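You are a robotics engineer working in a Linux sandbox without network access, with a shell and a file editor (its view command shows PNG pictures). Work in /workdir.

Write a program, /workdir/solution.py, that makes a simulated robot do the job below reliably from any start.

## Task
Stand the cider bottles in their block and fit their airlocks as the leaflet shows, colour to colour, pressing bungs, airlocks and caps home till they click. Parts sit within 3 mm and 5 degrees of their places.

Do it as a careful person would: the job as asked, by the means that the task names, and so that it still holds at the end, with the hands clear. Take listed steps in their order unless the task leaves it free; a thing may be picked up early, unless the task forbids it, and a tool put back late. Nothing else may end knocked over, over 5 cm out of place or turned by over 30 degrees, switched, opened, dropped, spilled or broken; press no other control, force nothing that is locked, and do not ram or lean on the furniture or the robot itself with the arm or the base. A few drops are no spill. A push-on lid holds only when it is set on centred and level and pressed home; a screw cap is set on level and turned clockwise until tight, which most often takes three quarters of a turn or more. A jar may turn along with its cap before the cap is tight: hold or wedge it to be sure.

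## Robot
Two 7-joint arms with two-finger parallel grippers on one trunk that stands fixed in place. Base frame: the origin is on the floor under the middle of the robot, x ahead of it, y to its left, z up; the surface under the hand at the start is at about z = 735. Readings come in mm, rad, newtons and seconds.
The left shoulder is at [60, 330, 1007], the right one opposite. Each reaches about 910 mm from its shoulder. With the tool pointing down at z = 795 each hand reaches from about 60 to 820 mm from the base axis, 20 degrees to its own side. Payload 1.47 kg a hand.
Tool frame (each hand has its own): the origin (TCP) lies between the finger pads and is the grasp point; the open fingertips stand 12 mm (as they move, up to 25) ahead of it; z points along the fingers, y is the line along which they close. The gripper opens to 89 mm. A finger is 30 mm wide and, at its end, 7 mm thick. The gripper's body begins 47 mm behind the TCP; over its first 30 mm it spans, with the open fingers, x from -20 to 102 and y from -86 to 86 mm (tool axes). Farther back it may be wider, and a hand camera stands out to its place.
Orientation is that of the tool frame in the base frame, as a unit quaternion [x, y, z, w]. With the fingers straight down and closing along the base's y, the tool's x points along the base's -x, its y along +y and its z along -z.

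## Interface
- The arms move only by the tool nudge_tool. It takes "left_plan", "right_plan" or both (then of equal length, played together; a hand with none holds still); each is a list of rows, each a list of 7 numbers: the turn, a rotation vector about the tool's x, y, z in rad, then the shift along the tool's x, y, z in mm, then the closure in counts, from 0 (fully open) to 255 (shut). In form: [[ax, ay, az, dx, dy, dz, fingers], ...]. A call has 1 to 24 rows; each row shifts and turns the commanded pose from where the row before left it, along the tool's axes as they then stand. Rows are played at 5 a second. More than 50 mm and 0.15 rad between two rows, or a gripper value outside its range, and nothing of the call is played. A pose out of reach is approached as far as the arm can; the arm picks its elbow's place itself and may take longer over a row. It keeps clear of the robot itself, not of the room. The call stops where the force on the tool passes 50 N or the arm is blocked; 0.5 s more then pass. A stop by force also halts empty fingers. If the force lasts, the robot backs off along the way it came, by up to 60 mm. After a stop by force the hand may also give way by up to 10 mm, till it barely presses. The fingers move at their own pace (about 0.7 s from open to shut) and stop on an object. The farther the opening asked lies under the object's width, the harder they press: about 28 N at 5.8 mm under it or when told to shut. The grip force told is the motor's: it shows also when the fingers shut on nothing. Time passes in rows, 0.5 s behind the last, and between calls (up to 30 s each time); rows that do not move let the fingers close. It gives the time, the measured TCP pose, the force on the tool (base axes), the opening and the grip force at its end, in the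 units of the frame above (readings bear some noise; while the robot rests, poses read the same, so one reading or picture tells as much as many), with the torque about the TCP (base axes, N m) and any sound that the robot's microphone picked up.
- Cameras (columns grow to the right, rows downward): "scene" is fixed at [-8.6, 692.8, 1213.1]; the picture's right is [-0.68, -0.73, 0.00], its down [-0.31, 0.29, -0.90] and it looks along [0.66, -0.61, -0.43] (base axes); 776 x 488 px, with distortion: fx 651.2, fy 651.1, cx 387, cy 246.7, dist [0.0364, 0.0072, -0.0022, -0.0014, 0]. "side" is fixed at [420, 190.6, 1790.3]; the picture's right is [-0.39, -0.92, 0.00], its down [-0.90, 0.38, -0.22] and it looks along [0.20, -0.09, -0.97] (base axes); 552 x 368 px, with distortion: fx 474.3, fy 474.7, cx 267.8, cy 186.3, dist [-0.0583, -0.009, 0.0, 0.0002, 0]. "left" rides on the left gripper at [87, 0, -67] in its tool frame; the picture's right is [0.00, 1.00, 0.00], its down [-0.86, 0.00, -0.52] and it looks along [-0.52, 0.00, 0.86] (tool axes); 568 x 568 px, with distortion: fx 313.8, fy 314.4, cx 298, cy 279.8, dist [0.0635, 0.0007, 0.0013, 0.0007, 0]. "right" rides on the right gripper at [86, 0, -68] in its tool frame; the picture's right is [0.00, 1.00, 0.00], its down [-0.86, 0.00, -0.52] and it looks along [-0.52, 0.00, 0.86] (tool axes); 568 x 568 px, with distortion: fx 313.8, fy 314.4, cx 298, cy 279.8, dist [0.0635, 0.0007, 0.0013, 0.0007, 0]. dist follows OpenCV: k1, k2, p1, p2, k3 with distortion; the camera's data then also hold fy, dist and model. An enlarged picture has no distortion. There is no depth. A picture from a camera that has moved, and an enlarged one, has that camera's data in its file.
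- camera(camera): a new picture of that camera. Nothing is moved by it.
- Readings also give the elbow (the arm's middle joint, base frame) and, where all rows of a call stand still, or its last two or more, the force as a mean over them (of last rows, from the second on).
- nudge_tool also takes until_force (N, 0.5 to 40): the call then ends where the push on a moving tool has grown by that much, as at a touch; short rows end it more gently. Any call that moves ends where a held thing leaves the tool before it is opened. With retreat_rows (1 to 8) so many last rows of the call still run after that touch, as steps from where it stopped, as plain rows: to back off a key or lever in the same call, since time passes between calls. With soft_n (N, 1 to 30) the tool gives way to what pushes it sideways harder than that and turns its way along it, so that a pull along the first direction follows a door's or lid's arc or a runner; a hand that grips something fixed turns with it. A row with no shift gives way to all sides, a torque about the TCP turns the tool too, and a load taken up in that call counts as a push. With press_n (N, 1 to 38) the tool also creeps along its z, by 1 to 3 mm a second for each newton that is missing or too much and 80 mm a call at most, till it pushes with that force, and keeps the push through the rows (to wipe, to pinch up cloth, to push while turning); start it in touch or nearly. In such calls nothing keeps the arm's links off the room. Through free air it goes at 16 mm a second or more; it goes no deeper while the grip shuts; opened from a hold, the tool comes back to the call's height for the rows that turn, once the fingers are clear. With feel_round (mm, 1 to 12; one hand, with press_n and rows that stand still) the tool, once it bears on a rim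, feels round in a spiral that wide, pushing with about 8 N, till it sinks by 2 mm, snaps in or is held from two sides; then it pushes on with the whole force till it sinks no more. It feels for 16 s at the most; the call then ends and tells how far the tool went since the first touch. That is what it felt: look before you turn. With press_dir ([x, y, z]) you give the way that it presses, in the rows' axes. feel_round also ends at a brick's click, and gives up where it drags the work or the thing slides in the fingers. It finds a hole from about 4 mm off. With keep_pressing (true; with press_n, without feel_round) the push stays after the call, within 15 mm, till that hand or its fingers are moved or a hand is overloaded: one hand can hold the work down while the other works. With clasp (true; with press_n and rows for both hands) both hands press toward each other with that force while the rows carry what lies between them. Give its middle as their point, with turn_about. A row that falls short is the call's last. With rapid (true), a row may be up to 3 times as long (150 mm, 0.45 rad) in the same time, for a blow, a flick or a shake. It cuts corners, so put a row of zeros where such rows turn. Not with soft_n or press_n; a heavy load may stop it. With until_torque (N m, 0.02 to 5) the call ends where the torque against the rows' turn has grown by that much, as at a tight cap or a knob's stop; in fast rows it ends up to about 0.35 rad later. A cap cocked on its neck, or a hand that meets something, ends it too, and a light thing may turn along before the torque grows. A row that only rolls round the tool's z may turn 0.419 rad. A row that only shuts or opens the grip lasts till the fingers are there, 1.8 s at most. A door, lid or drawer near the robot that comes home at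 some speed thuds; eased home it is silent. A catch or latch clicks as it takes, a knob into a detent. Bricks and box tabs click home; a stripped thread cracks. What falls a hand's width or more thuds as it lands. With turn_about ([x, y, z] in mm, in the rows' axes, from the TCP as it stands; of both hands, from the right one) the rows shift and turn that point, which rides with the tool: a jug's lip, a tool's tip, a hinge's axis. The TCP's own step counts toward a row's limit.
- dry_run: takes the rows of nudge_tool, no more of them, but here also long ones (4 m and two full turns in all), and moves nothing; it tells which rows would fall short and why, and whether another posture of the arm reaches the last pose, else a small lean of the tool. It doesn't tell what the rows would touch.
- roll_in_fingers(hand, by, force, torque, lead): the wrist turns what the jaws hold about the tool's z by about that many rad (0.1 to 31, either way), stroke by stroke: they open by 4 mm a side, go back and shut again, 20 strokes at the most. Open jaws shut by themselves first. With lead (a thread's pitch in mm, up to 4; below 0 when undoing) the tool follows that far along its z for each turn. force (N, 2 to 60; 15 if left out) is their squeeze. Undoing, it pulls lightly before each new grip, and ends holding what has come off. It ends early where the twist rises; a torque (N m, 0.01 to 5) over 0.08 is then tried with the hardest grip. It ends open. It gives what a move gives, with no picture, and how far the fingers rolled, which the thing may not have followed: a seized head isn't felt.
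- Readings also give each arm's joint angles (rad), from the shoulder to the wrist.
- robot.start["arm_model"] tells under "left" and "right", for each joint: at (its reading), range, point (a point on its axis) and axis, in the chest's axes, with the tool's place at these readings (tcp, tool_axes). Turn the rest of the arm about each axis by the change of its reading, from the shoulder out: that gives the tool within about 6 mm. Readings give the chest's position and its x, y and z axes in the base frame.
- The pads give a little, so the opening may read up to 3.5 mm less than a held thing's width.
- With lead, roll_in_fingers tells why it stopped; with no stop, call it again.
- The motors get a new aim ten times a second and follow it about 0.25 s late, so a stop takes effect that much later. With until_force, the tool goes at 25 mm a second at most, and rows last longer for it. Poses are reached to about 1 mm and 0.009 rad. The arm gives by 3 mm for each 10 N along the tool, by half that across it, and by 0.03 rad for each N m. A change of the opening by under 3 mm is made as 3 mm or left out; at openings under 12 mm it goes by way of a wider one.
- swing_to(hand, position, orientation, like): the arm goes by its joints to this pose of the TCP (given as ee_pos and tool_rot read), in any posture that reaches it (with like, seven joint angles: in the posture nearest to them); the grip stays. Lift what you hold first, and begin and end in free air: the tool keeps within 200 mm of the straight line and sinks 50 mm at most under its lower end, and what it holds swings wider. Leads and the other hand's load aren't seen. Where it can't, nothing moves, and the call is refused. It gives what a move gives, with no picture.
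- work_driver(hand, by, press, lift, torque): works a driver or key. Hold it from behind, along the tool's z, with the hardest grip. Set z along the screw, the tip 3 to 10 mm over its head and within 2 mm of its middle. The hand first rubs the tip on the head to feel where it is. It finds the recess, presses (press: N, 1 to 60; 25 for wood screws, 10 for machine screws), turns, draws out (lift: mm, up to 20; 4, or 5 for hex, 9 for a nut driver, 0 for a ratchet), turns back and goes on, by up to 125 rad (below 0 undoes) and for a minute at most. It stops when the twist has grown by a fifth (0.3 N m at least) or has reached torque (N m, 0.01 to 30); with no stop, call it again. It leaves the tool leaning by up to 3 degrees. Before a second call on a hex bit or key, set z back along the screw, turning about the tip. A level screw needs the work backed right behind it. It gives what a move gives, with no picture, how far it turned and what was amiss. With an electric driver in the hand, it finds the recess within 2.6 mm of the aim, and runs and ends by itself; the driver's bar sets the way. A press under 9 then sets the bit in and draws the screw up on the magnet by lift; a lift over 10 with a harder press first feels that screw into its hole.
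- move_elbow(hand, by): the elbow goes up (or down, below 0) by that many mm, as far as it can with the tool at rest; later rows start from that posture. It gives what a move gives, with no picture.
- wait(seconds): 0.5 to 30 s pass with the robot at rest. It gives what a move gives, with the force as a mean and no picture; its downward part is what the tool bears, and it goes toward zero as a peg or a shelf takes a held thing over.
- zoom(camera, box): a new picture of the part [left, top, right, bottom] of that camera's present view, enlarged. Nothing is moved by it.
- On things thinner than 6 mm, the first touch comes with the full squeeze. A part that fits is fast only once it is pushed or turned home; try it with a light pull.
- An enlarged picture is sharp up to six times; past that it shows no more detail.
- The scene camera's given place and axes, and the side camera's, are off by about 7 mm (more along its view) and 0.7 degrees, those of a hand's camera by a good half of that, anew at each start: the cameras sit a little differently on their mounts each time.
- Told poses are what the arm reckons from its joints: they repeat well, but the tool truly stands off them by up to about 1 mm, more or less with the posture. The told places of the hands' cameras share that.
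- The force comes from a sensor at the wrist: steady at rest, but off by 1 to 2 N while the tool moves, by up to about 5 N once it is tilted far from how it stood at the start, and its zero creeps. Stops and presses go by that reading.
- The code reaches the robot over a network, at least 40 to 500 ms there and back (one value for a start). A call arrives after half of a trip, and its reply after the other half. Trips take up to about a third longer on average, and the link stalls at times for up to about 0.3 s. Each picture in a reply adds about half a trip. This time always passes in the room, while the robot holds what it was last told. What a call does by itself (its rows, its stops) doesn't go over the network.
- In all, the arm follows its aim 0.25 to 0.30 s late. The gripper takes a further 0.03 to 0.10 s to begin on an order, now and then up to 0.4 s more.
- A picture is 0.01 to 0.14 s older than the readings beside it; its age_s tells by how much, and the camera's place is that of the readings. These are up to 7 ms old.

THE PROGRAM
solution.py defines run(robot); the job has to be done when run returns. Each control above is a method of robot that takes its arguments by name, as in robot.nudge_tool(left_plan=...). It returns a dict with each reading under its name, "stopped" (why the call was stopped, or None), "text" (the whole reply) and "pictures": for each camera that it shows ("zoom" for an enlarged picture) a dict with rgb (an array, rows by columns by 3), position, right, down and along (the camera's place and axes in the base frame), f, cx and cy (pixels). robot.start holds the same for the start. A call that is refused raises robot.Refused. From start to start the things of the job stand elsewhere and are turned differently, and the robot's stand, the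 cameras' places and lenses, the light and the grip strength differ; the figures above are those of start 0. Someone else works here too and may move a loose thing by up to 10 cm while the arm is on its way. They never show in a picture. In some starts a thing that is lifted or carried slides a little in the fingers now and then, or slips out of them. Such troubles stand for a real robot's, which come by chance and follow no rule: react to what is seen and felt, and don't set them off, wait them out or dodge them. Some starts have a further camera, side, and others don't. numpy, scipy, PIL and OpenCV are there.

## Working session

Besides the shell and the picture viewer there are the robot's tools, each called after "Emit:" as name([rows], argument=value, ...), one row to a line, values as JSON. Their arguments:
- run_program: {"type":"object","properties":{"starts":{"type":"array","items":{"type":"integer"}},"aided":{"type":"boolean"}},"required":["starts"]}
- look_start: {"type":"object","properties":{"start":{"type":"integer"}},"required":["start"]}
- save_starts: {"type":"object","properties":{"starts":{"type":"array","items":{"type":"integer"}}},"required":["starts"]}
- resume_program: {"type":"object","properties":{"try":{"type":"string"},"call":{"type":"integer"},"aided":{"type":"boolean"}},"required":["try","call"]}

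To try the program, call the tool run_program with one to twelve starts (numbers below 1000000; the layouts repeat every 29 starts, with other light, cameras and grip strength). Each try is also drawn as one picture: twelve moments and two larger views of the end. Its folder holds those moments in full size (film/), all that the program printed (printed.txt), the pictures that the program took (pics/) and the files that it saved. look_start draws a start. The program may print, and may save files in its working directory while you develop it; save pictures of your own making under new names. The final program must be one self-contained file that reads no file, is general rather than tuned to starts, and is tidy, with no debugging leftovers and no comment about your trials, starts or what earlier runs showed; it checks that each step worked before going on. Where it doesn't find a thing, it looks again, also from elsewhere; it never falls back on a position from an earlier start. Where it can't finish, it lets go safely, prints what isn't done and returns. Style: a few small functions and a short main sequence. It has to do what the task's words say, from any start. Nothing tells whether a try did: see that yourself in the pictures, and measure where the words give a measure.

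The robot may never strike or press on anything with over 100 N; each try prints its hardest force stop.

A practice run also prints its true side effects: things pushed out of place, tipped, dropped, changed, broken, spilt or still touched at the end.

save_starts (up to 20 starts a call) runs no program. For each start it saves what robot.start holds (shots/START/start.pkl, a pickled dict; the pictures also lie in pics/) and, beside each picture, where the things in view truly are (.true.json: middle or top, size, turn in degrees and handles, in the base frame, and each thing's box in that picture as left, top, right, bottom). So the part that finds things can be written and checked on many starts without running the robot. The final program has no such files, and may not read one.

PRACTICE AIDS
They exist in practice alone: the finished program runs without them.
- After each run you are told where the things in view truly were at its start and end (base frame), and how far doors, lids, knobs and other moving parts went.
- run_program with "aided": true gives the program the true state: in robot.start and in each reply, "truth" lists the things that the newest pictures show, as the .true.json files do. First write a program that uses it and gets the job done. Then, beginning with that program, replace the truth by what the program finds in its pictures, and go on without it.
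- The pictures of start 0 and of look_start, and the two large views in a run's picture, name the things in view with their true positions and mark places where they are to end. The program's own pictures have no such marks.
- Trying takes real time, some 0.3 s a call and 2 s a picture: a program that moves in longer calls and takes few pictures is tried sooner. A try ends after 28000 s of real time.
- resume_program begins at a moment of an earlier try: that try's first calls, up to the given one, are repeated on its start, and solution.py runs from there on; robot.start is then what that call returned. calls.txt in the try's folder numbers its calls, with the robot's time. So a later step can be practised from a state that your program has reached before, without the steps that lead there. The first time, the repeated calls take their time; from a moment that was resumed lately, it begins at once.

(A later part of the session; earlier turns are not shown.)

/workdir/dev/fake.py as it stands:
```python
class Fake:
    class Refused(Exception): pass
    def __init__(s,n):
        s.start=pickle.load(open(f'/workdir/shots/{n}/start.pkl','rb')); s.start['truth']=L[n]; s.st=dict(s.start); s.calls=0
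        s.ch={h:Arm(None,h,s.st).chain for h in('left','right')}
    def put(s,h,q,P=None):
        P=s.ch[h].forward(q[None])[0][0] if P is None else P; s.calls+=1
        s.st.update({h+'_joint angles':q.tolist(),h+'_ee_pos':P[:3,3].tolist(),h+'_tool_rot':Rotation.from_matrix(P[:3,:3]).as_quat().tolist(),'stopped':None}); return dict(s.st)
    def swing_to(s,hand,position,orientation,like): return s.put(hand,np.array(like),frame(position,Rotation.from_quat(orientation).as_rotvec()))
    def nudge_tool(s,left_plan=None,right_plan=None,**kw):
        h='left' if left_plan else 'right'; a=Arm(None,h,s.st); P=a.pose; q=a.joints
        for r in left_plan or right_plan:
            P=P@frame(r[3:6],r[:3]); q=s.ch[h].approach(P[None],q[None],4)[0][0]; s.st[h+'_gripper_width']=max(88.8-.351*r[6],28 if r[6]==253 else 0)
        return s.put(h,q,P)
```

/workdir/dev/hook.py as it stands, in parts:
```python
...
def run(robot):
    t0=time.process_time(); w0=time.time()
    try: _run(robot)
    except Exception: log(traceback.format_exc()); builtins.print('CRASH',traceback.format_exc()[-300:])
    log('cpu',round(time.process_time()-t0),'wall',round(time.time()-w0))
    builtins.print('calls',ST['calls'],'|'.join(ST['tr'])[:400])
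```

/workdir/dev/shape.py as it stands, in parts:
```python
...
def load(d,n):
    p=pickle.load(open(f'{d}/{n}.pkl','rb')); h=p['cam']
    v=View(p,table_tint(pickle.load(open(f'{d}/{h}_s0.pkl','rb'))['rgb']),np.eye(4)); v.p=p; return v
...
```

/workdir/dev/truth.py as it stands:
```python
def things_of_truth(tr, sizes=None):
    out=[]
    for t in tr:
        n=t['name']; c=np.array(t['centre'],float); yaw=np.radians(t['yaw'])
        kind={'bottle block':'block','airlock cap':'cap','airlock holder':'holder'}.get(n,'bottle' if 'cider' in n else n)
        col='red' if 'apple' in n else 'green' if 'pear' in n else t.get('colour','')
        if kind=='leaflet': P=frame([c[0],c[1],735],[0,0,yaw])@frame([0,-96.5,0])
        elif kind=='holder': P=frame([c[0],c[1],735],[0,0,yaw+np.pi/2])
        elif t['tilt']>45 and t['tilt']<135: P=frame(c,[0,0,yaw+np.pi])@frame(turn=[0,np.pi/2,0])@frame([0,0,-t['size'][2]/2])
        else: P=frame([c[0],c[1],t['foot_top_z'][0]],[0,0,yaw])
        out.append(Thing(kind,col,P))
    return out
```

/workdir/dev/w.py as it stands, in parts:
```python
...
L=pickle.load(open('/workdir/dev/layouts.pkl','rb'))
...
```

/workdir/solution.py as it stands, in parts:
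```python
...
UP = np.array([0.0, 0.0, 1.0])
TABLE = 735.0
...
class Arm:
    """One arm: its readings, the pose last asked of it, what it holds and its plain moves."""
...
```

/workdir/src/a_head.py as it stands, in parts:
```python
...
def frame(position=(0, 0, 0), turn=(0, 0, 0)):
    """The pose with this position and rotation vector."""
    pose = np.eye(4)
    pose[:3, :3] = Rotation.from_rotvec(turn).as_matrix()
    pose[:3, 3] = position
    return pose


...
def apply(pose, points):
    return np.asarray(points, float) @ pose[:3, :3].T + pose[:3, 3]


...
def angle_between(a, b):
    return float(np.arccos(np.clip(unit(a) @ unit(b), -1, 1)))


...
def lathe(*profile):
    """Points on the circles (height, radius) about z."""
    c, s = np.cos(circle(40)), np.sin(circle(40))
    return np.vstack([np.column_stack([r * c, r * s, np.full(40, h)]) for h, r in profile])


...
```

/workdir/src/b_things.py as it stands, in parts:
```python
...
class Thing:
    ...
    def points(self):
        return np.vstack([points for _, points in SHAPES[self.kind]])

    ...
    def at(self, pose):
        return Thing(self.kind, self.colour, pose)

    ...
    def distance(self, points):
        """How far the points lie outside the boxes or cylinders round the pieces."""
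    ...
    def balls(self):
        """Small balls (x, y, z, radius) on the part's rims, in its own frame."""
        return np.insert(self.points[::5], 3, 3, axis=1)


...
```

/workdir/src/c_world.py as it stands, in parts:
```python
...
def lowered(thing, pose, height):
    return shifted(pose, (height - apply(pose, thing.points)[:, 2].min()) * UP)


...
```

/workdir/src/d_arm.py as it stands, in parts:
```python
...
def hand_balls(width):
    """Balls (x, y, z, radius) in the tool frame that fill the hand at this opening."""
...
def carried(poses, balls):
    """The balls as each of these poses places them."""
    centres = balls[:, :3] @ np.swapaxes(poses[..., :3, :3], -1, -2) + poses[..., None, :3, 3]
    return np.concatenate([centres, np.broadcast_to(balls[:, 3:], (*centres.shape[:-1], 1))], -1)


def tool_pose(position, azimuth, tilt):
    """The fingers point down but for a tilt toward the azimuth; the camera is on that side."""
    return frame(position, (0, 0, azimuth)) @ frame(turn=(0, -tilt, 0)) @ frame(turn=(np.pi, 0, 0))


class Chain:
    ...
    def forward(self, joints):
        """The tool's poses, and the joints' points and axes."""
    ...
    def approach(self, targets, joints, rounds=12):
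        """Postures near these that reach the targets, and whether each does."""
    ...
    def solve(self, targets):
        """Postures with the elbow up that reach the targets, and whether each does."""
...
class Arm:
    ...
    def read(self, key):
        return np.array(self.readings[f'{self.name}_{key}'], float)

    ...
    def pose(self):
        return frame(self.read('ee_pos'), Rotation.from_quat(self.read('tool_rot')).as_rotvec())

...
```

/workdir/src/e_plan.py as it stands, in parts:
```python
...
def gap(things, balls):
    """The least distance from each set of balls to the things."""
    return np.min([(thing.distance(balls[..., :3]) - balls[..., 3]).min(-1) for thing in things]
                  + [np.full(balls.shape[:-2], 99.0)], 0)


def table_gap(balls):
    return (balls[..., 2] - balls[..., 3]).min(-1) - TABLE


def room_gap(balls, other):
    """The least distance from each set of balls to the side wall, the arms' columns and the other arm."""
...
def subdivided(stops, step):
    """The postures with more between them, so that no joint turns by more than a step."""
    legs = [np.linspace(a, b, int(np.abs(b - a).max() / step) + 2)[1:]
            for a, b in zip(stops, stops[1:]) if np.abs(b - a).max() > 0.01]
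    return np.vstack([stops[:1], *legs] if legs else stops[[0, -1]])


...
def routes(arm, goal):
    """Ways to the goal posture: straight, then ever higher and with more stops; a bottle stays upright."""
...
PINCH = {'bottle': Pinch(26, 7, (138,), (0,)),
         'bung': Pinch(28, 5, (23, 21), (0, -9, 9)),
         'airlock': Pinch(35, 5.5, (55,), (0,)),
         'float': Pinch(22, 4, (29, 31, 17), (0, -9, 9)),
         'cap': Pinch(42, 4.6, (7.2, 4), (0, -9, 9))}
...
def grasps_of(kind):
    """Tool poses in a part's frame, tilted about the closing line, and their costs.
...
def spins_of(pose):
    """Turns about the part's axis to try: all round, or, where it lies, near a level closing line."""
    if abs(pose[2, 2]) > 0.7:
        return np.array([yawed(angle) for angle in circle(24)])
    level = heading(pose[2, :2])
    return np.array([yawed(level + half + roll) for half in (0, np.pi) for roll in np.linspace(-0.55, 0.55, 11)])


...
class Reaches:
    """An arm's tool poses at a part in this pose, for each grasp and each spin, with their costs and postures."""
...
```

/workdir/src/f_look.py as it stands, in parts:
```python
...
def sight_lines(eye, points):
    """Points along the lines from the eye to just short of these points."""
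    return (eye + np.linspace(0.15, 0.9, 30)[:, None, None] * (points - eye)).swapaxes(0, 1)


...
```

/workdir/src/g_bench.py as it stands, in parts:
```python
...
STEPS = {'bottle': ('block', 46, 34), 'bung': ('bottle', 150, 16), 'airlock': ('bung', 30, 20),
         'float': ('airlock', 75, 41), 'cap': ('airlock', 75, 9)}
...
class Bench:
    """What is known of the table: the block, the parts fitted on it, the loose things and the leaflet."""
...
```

```bash
cd /workdir; cat > dev/off7.py <<'E'
exec(open('/workdir/dev/w.py').read())
exec(open('/workdir/dev/fake.py').read())
import builtins
MODE=sys.argv[1]
def locate(arm,thing,things,spread,point=None,radius=None):
    if point is not None:
        eye=apply(arm.pose,arm.camera.mount[:3,3]); rim=point+lathe((2,PINCH[arm.load.kind].width/2+4)); ln=sight_lines(eye,rim)
        seen=np.all([t.distance(ln).min(1)>0 for t in (arm.load.at(arm.load_pose),*[t for t in things if t is not arm.load])],0).mean()
        OUT.append(f'v{seen:.1f}/{np.degrees(angle_between(eye-point,UP)):.0f}/{norm(eye-point):.0f}' if seen<.95 or angle_between(eye-point,UP)>.8 else '')
def check_grip(arm): arm.load.pose=arm.load_pose
def is_turned_over(part,view): return False
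def press(arm,kind): return True
def survey(self):
    if self.block: return
    T=things_of_truth(L[S]); self.block=[t for t in T if t.kind=='block'][0]; self.others=[t for t in T if t is not self.block]
    rng=np.random.default_rng(S)
    for t in self.others:
        if t.kind in STEPS and MODE!='n':
            tilt={'l':{'float':90,'bung':68,'bottle':90,'cap':90},'i':{'float':180,'bung':180,'cap':180,'airlock':180}}[MODE].get(t.kind)
            if tilt is None: continue
            for _ in range(30):
                P=lowered(t,frame(t.middle,(0,0,rng.uniform(0,7)))@frame(turn=(0,np.radians(tilt),0))@frame(-t.height/2*UP),TABLE)
                if min(o.distance(apply(P,t.points)).min() for o in T if o is not t)>1: t.pose=P; break
Bench.survey=survey
_pick=pick
def pick(move,part,things):
    G=inv(part.pose)@move.tool
    OUT.append(f"|{part.kind[:2]} {move.arm.name[0]}{move.cost:.1f} {np.degrees(np.arctan2(G[2,0],-G[2,2])):.0f}{'R' if move.spot is not None else ''}")
    return _pick(move,part,things)
def print(*a): OUT.append('!!! '+' '.join(map(str,a)))
for S in map(int,sys.argv[2:]):
    OUT=[]; t0=time.time(); F=Fake(S); run(F)
    builtins.print(S,' '.join(o for o in OUT if o)[:700],F.calls,f'{time.time()-t0:.0f}s',flush=True)
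E
export OMP_NUM_THREADS=1; (timeout 560 python3 dev/off7.py n $(seq 0 14) > /tmp/a.txt 2>&1 &  timeout 560 python3 dev/off7.py n $(seq 15 28) > /tmp/b.txt 2>&1; wait); cat /tmp/a.txt /tmp/b.txt
```

```text
0 |bo l0.3 0 |bo r0.9 30 |bu l0.5 0 |bu l0.5 15 |ai l2.0 75 |ai r1.9 60 |fl r1.7 30 |fl r2.6 45 !!! Trouble: no hand can get at the red cap. !!! Trouble: no hand can get at the red cap. !!! Trouble: no hand can get at the red cap. !!! Trouble: no hand can get at the red cap. !!! Trouble: no hand can get at the red cap. !!! Trouble: no hand can get at the red cap. !!! Not done: the cap of the red side is not fitted. !!! Not done: the cap of the green side is not fitted. 152 75s
1 |bo l0.4 15 |bo r1.0 30 |bu l0.4 15 |bu l0.6 -15 |ai l1.8 -45 |ai r2.0 -60 |fl l1.0 15 |fl l1.0 15 |ca l2.2 15 |ca l1.0 15 186 95s
2 |bo l0.3 0 |bo l0.4 15 !!! Trouble: the left arm has no clear way. |bo l0.4 15 !!! Trouble: the left arm has no clear way. |bo l0.4 15 !!! Trouble: the left arm has no clear way. |bo l0.4 15 !!! Trouble: the left arm has no clear way. |bo l0.4 15 !!! Trouble: the left arm has no clear way. |bo l0.4 15 !!! Trouble: the left arm has no clear way. !!! Not done: the bottle of the green side is not fitted. !!! Not done: the bung of the red side is not fitted. !!! Not done: the bung of the green side is not fitted. !!! Not done: the airlock of the red side is not fitted. !!! Not done: the airlock of the green side is not fitted. !!! Not done: the float of the red side is not fitted. !!! Not done:  98 41s
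3 |bo l0.4 15 |bo l1.0 30 !!! Trouble: no hand can get at the red bung. !!! Trouble: no hand can get at the red bung. !!! Trouble: no hand can get at the red bung. !!! Trouble: no hand can get at the red bung. !!! Trouble: no hand can get at the red bung. !!! Trouble: no hand can get at the red bung. !!! Not done: the bung of the red side is not fitted. !!! Not done: the bung of the green side is not fitted. !!! Not done: the airlock of the red side is not fitted. !!! Not done: the airlock of the green side is not fitted. !!! Not done: the float of the red side is not fitted. !!! Not done: the float of the green side is not fitted. !!! Not done: the cap of the red side is not fitted. !!! Not d 38 31s
4 |bo l0.4 15 |bo l2.1 45 |bu l0.4 0 |bu l0.3 0 |ai l2.2 -60 |ai r2.0 60 |fl r1.0 15 |fl r1.4 30 |ca r0.3 0 |ca r0.4 0 184 64s
5 |bo l0.3 0 |bo l1.8 45 |bu l0.4 0 |bu l0.7 15 |ai l2.4 -75 |ai r2.1 60 |fl r0.6 0 |fl r0.4 0 |ca r0.6 0 |ca r0.3 0 184 88s
15 |bo l0.8 30 |bo r1.8 45 |bu r0.4 15 |bu r1.2 30 |ai l1.8 -45 !!! Trouble: no hand can get at the green airlock. !!! Trouble: no hand can get at the green airlock. !!! Trouble: no hand can get at the green airlock. !!! Trouble: no hand can get at the green airlock. !!! Trouble: no hand can get at the green airlock. !!! Trouble: no hand can get at the green airlock. !!! Not done: the airlock of the green side is not fitted. !!! Not done: the float of the red side is not fitted. !!! Not done: the float of the green side is not fitted. !!! Not done: the cap of the red side is not fitted. !!! Not done: the cap of the green side is not fitted. 90 50s
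16 |bo r0.3 0 !!! Trouble: the right arm has no clear way. |bo r0.3 0 |bo r0.4 0 |bu l1.1 30 |bu l0.5 15 |ai l4.4 -90 v1.0/58/180 |ai r1.9 -60 |fl l0.4 0 |fl r2.8 45 !!! Trouble: no hand can get at the red cap. !!! Trouble: no hand can get at the red cap. !!! Trouble: no hand can get at the red cap. !!! Trouble: no hand can get at the red cap. !!! Trouble: no hand can get at the red cap. !!! Trouble: no hand can get at the red cap. !!! Not done: the cap of the red side is not fitted. !!! Not done: the cap of the green side is not fitted. 151 79s
17 |bo l0.4 15 |bo l0.4 15 |bu l0.6 15 |bu l0.5 15 |ai l2.3 60 |ai l1.9 -45 |fl r2.1 30R |fl r1.4 30 |fl r0.9 15 |ca l0.5 0R |ca l1.0 15 |ca l0.3 0 222 100s
18 |bo r0.9 30 |bo r1.8 45 |bu l0.5 -15 |bu r1.3 15R |bu r1.8 45 |ai r2.2 75 |ai r2.8 75 |fl l1.0 15 |fl l2.8 45 |ca l1.0 15 |ca r0.4 0R |ca r0.4 0R |ca r0.4 0R |ca r0.4 -0R |ca r0.4 0R |ca r0.4 0R !!! Trouble: the green cap cannot be brought into a useful grip. |ca r0.4 0R |ca r0.4 -0R |ca r0.4 0R |ca r0.4 -0R |ca r0.4 0R |ca r0.4 0R !!! Trouble: the green cap cannot be brought into a useful grip. |ca r0.4 0R |ca r0.4 0R |ca r0.4 0R |ca r0.4 0R |ca r0.4 0R |ca r0.4 0R !!! Trouble: the green cap cannot be brought into a useful grip. |ca r0.4 -0R |ca r0.4 -0R |ca r0.4 0R |ca r0.4 -0R |ca r0.4 0R |ca r0.4 -0R !!! Trouble: the green cap cannot be brought into a useful grip. |ca r0.4 0R |ca r0.4 0R 833 300s
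```

```bash
cd /workdir; diff dev/src_bak1/d_arm.py src/d_arm.py | head -40; diff dev/src_bak1/b_things.py src/b_things.py | grep -A3 -B3 -i finger | head -40; cat > dev/off8.py <<'E'
exec(open('/workdir/dev/off7.py').read().split('for S in map')[0])
import traceback
_pm=plan_move
def plan_move(arms,part,goal,things,supports):
    try: 
        m=_pm(arms,part,goal,things,supports)
        if m.spot is None or part.kind!='cap': return m
    except Trouble: pass
    G,_=grasps_of(part.kind); tilt=np.degrees(np.arctan2(G[:,2,0],-G[:,2,2])).round()
    builtins.print('fail',part,part.middle,goal[:3,3])
    for a in arms:
        for name,th in (('all',things),('none',[])):
            for nm,P,sup in (('pick',part.pose,()),('place',goal,supports if th else ())):
                c=Reaches(a,part,P,th,sup).costs.min(1); builtins.print(a.name,name,nm,{int(t):round(float(c[tilt==t].min()),1) for t in np.unique(tilt) if np.isfinite(c[tilt==t].min())})
    raise SystemExit
_tr=travel
def travel(arm,target,things,near=None):
    try: _tr(arm,target,things,near)
    except Trouble:
        builtins.print('noway',traceback.extract_stack()[-2].name,arm.pose[:3,3],arm.joints,target[:3,3],near)
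        (goal,), (reached,) = arm.chain.approach(target[None], near[None]); th=[t for t in things if t is not arm.load]
        for stops in list(routes(arm,goal))[:12]:
            path=subdivided(stops,.05); b=arm.balls(path); builtins.print(reached,gap(th,b).min().round(),table_gap(b).min().round(),room_gap(b,arm.other).min().round(),gap(th,b)[[0,-1]],np.argmin(gap(th,b)),len(path))
        raise SystemExit
for S in map(int,sys.argv[2:]):
    OUT=[]; F=Fake(S); builtins.print('=====',S)
    try: run(F)
    except SystemExit: pass
E
export OMP_NUM_THREADS=1; (timeout 560 python3 dev/off8.py n 0 2 3 > /tmp/a.txt 2>&1 &  timeout 560 python3 dev/off8.py n 15 16 18 > /tmp/b.txt 2>&1; wait); cat /tmp/a.txt /tmp/b.txt
```

```text
6,10d5
< def fingertip(width):
<     """How far the fingertips stand ahead of the TCP at this opening."""
<     return np.sqrt(55 ** 2 - (width / 2 - 9.33) ** 2) - 30.04
< 
< 
14,15c9,10
<     half = [(x, side + 3.2, tip - back, 3.2) for x in np.linspace(-12.5, 12.5, 5) for back in (3.2, 9, 15)]
<     half += [(x, side + 6, tip - back, 6) for x in (-10, 0, 10) for back in (23, 33)]
---
>     half = [(x, side + 3.2, tip - back, 3.2) for x in np.linspace(-13, 13, 5) for back in (3.2, 12, 22, 32)]
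>     half += [(x, side + 7.5, tip - back, 6) for x in (-3, 3) for back in (16, 26)]
43,45c38
<         self.tool = frame(model['tcp'])
<         self.tool[:3, :3] = Rotation.from_matrix(np.transpose(model['tool_axes'])).as_matrix()
<         self.tool = chest @ self.tool
---
>         self.tool = chest @ framed(model['tcp'], model['tool_axes'])
69c62
<         return joints, np.linalg.norm(errors, axis=1) < 2e-3
---
>         return joints, norm(errors, axis=1) < 2e-3
108,109c101
<         chest = frame(readings['chest position'])
<         chest[:3, :3] = np.transpose(readings['chest axes'])
---
>         chest = framed(readings['chest position'], readings['chest axes'])
112a105
>         self.camera, self.shunned = Camera(self), []
128a122,125
>     @property
>     def load_pose(self):
>         return self.pose @ inv(self.grasp)
> 
138,142c135,145
<         reply = self.call(self.robot.swing_to, hand=self.name, position=pose[:3, 3].tolist(), like=joints.tolist(),
<                           orientation=Rotation.from_matrix(pose[:3, :3]).as_quat().tolist())
<         self.aim = self.pose if reply['stopped'] else pose
<         if reply['stopped']:
<             raise Trouble(f"the {self.name} arm was stopped: {reply['stopped']}")
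70a91,115
> 
> 
> def fingertip(width):
>     """How far the fingertips stand ahead of the TCP at this opening."""
>     return np.sqrt(55 ** 2 - (width / 2 - 9) ** 2) - 30.22
> 
> 
> def finger_shape(width):
>     """The fingers' pads, plates and links in the tool frame."""
>     tip, side, bend = fingertip(width), 0.507 * width - 0.19, np.linspace(0, np.pi / 2, 5)
>     pieces = []
>     for inner, outer, back, half, corner in ((0, 1.4, 0.33, 14.73, 3.1), (1.4, 6.15, 0, 16.68, 4),
>                                              (6.15, 13.14, 11, 8.36, 0.4)):
--
> 
> def hand_shape(width):
>     """All of the hand that its camera sees."""
>     tip, side = fingertip(width), width / 2
>     link = np.vstack([box((-14, 14), (side, side + 22), (tip - 32,)), box((-20, 20), (0, 66), (-55,))])
>     return finger_shape(width) + [('dark', link), ('dark', link * [1, -1, 1]),
>                                   ('dark', box((0, 42), (-120, 120), (-60, -46)))]
===== 0
fail red cap [792.    45.   741.55] [683.62 146.09 957.  ]
left all pick {}
left all place {-105: 3.4, -90: 2.7, -30: 0.5, -15: 0.2, 0: 0.7, 15: 0.2, 30: 0.4, 45: 0.8, 60: 1.3, 75: 1.7, 90: 2.5}
left none pick {}
left none place {-120: 3.9, -105: 3.3, -90: 2.6, -30: 0.4, -15: 0.2, 0: 0.7, 15: 0.2, 30: 0.4, 45: 0.7, 60: 1.2, 75: 1.7, 90: 2.4}
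right all pick {}
right all place {-105: 3.6, -90: 2.9, -30: 0.6, 30: 0.5, 45: 0.9, 60: 1.5, 75: 2.1, 90: 2.9}
right none pick {}
right none place {-120: 4.1, -105: 3.5, -90: 2.8, -30: 0.5, 30: 0.4, 45: 0.8, 60: 1.3, 75: 1.8, 90: 2.3}
===== 2
noway insert [ 512.61 -129.95  945.03] [ 0.8   0.42 -0.01  1.62 -0.02  0.83  0.08] [687.96  88.62 972.02] [ 0.42  0.52 -0.03  1.39 -0.1   0.99  0.44]
True -5.0 52.0 262.0 [52.82 18.07] 6 9
True -21.0 52.0 254.0 [52.82 18.07] 8 18
True -16.0 52.0 240.0 [52.82 18.07] 11 20
True -8.0 52.0 219.0 [52.82 18.07] 18 23
True -4.0 52.0 192.0 [52.82 18.07] 25 29
True -2.0 52.0 149.0 [52.82 18.07] 31 35
True -22.0 52.0 254.0 [52.82 18.07] 10 19
True -16.0 52.0 240.0 [52.82 18.07] 10 21
True -8.0 52.0 219.0 [52.82 18.07] 19 24
True -4.0 52.0 192.0 [52.82 18.07] 26 30
True -2.0 52.0 149.0 [52.82 18.07] 32 36
True -22.0 52.0 254.0 [52.82 18.07] 13 22
===== 3
fail red bung [622.03 301.91 747.  ] [ 632.24 -118.25  881.  ]
left all pick {}
left all place {-105: 4.9, -90: 2.8, -75: 2.0, -60: 1.4, -45: 0.9, -30: 0.4, -15: 0.3, 15: 0.2, 30: 0.4, 45: 0.8, 60: 1.3, 75: 1.8, 90: 2.4, 105: 3.5}
left none pick {-120: 1.0, -105: 0.2, -90: 0.1, -75: 0.2, -60: 0.9, -45: 1.3, 60: 0.9, 75: 0.2, 90: 0.1, 105: 0.2, 120: 1.0, 135: 1.5, 150: 2.0}
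left none place {-105: 3.3, -90: 2.6, -75: 2.0, -60: 1.4, -45: 0.8, -30: 0.4, -15: 0.2, 15: 0.2, 30: 0.4, 45: 0.8, 60: 1.3, 75: 1.7, 90: 2.4, 105: 3.3}
right all pick {}
right all place {-90: 2.8, -75: 2.0, -60: 1.4, -45: 1.0, 60: 1.7, 75: 1.7, 90: 2.6, 105: 3.5}
right none pick {}
right none place {-105: 3.2, -90: 2.6, -75: 1.9, -60: 1.4, -45: 1.0, 60: 1.6, 75: 1.7, 90: 2.6, 105: 3.2}
===== 15
fail green airlock [880.01 208.9  753.  ] [759.89  98.78 891.  ]
left all pick {}
left all place {-105: 3.6, -90: 2.9, -75: 2.2, -60: 1.6, -45: 1.0, -30: 0.5, -15: 1.5, 15: 0.5, 30: 0.5, 45: 1.0, 60: 1.6, 75: 2.2, 90: 2.9, 105: 3.6, 120: 4.7}
left none pick {}
left none place {-120: 4.1, -105: 3.4, -90: 2.7, -75: 2.0, -60: 1.4, -45: 0.8, -30: 0.4, -15: 1.3, 15: 0.4, 30: 0.4, 45: 0.7, 60: 1.2, 75: 1.7, 90: 2.3, 105: 3.1, 120: 4.1}
right all pick {}
right all place {-105: 3.7, -90: 3.1, 90: 3.1, 105: 3.7, 120: 4.6}
right none pick {}
right none place {-120: 4.4, -105: 3.5, -90: 2.9, 90: 2.9, 105: 3.5, 120: 4.4}
===== 16
noway pick [ 324.8 -630.3 1088.7] [-0.99 -0.26  0.12  1.96  0.03  1.44  2.27] [ 656.   -237.    950.63] [ 0.15  0.52  0.    1.56 -0.    1.06 -1.36]
True 42.0 192.0 -94.0 [99.   42.37] 73 74
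True 42.0 192.0 -88.0 [99.   42.37] 77 79
True 42.0 192.0 -88.0 [99.   42.37] 79 80
True 42.0 192.0 -88.0 [99.   42.37] 81 82
True 42.0 192.0 -89.0 [99.   42.37] 86 87
True 42.0 192.0 -91.0 [99.   42.37] 94 95
True 42.0 192.0 -94.0 [99.   42.37] 79 81
True 42.0 192.0 -94.0 [99.   42.37] 81 82
True 42.0 192.0 -94.0 [99.   42.37] 83 84
True 42.0 192.0 -92.0 [99.   42.37] 88 89
True 42.0 192.0 -91.0 [99.   42.37] 96 97
True 42.0 192.0 -94.0 [99.   42.37] 82 84
===== 18
fail green cap [ 591.   -179.    741.55] [780.28 105.66 957.  ]
left all pick {-15: 0.7, 15: 0.7}
left all place {-105: 3.6, -90: 2.9, -30: 0.5, 30: 0.5, 45: 0.9, 60: 1.5, 75: 2.2, 90: 2.9}
left none pick {-15: 0.7, 15: 0.7}
left none place {-120: 4.1, -105: 3.4, -90: 2.7, -30: 0.4, 30: 0.4, 45: 0.7, 60: 1.2, 75: 1.7, 90: 2.2}
right all pick {-15: 0.7, 0: 0.1, 15: 0.7}
right all place {-105: 4.0, -90: 3.2, 75: 2.4, 90: 3.2}
right none pick {-15: 0.7, 0: 0.1, 15: 0.7}
right none place {-120: 5.8, -105: 3.7, -90: 2.9, 75: 2.2, 90: 2.9}
```

```bash
cd /workdir; export OMP_NUM_THREADS=1; python3 -m cProfile -s tottime dev/off7.py n 4 2>&1 | head -24 | cut -c1-150; cat > dev/off9.py <<'E'
exec(open('/workdir/dev/w.py').read())
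exec(open('/workdir/dev/fake.py').read())
def arms_of(s):
    F=Fake(s); st=dict(F.start); arms=[Arm(F,h,st) for h in('left','right')]; arms[0].other,arms[1].other=arms[::-1]
    for a in arms: st[a.name+'_joint angles']=a.chain.solve(tool_pose((300,430*a.side,1170),0,0)[None])[0][0]
    return arms
if __name__=='__main__':
  arms=arms_of(15); a=arms[0]
  q=np.array([[0,0,0,.6,0,0,0.]]); _,p,_=a.chain.forward(q); print('reach',norm(p[0,5]-p[0,1]),norm(p[0,5]-a.chain.points[0]))
  T=things_of_truth(L[15]); p=[t for t in T if t.kind=='airlock' and t.colour=='green'][0]; print(p.pose)
  G,_=grasps_of('airlock'); tools=(p.pose@spins_of(p.pose)@G[:,None]).reshape(-1,4,4)
  hand=hand_balls(45); tg=table_gap(carried(tools,hand)); q,ok=a.chain.solve(tools); print(np.sort(tg[ok])[::-1][:10]); 
  i=np.flatnonzero(ok)[np.argsort(-tg[ok])[:3]]
  for k in i: b=carried(tools[k],hand); print(tools[k,:3,2],hand[np.argmin(b[:,2]-b[:,3])],q[k])
  T=things_of_truth(L[3]); p=[t for t in T if t.kind=='bung' and t.colour=='red'][0]
  G,_=grasps_of('bung'); tools=(p.pose@spins_of(p.pose)@G[:,None]).reshape(-1,4,4)
  for sl in (10,6,4):
    hand=hand_balls(28+sl); b=carried(tools,hand); g=np.minimum(gap([t for t in T if t is not p],b),table_gap(b)); print(sl,np.sort(g)[::-1][:8])
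E
python3 dev/off9.py
```

```text
4 |bo l0.4 15 |bo l2.1 45 |bu l0.4 0 |bu l0.3 0 |ai l2.2 -60 |ai r2.0 60 |fl r1.0 15 |fl r1.4 30 |ca r0.3 0 |ca r0.4 0 184 71s
         8249411 function calls (8234299 primitive calls) in 71.965 seconds

   Ordered by: internal time

   ncalls  tottime  percall  cumtime  percall filename:lineno(function)
   567549   30.293    0.000   30.293    0.000 {method 'reduce' of 'numpy.ufunc' objects}
    24003   13.950    0.001   44.501    0.002 <string>:75(distance)
    17939    6.505    0.000    8.486    0.000 <string>:40(forward)
     1369    3.561    0.003   15.743    0.011 <string>:50(approach)
     2974    1.766    0.001    1.888    0.001 <string>:18(carried)
    58984    1.623    0.000   10.155    0.000 _linalg.py:2623(norm)
    56014    1.093    0.000    1.186    0.000 shape_base.py:380(stack)
    13702    0.943    0.000    1.195    0.000 _linalg.py:382(solve)
     1315    0.610    0.000   42.177    0.032 <string>:6(gap)
   125573    0.574    0.000    0.743    0.000 numeric.py:910(outer)
    14362    0.544    0.000    1.023    0.000 numeric.py:2373(isclose)
    13891    0.502    0.000    1.300    0.000 numeric.py:1556(cross)
      208    0.475    0.002    0.475    0.002 {GaussianBlur}
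      903    0.436    0.000    1.841    0.002 <string>:16(room_gap)
      104    0.414    0.004    2.589    0.025 <string>:22(classify)
    14362    0.403    0.000    0.509    0.000 _linalg.py:2380(det)
    38163    0.332    0.000    0.439    0.000 <string>:27(frame)
    84374    0.271    0.000    0.366    0.000 _twodim_base_impl.py:176(eye)
reach 645.6320991226504 645.6320991226504
[[  0.     1.     0.07 877.38]
 [ -0.     0.07  -1.   246.41]
 [ -1.     0.     0.   753.  ]
 [  0.     0.     0.     1.  ]]
[ 0.28  0.28 -2.55 -2.55 -5.12 -5.12]
[ 0.52  0.04 -0.85] [-13.   25.7  19.9   3.2] [ 0.24  1.28 -0.11  0.8  -0.11  0.54 -1.19]
[ 0.52  0.04 -0.85] [ 13.  -25.7  19.9   3.2] [ 0.24  1.28 -0.11  0.8  -0.11  0.54  1.95]
[ 0.52 -0.22 -0.82] [ 13.  -25.7  19.9   3.2] [0.07 1.24 0.15 0.91 0.1  0.42 1.56]
10 [-1.12 -1.21 -1.21 -1.25 -1.41 -1.58 -1.58 -1.66]
6 [ 0.    0.   -0.04 -0.3  -0.3  -0.31 -0.42 -0.44]
4 [0.62 0.62 0.34 0.34 0.26 0.22 0.22 0.19]
```

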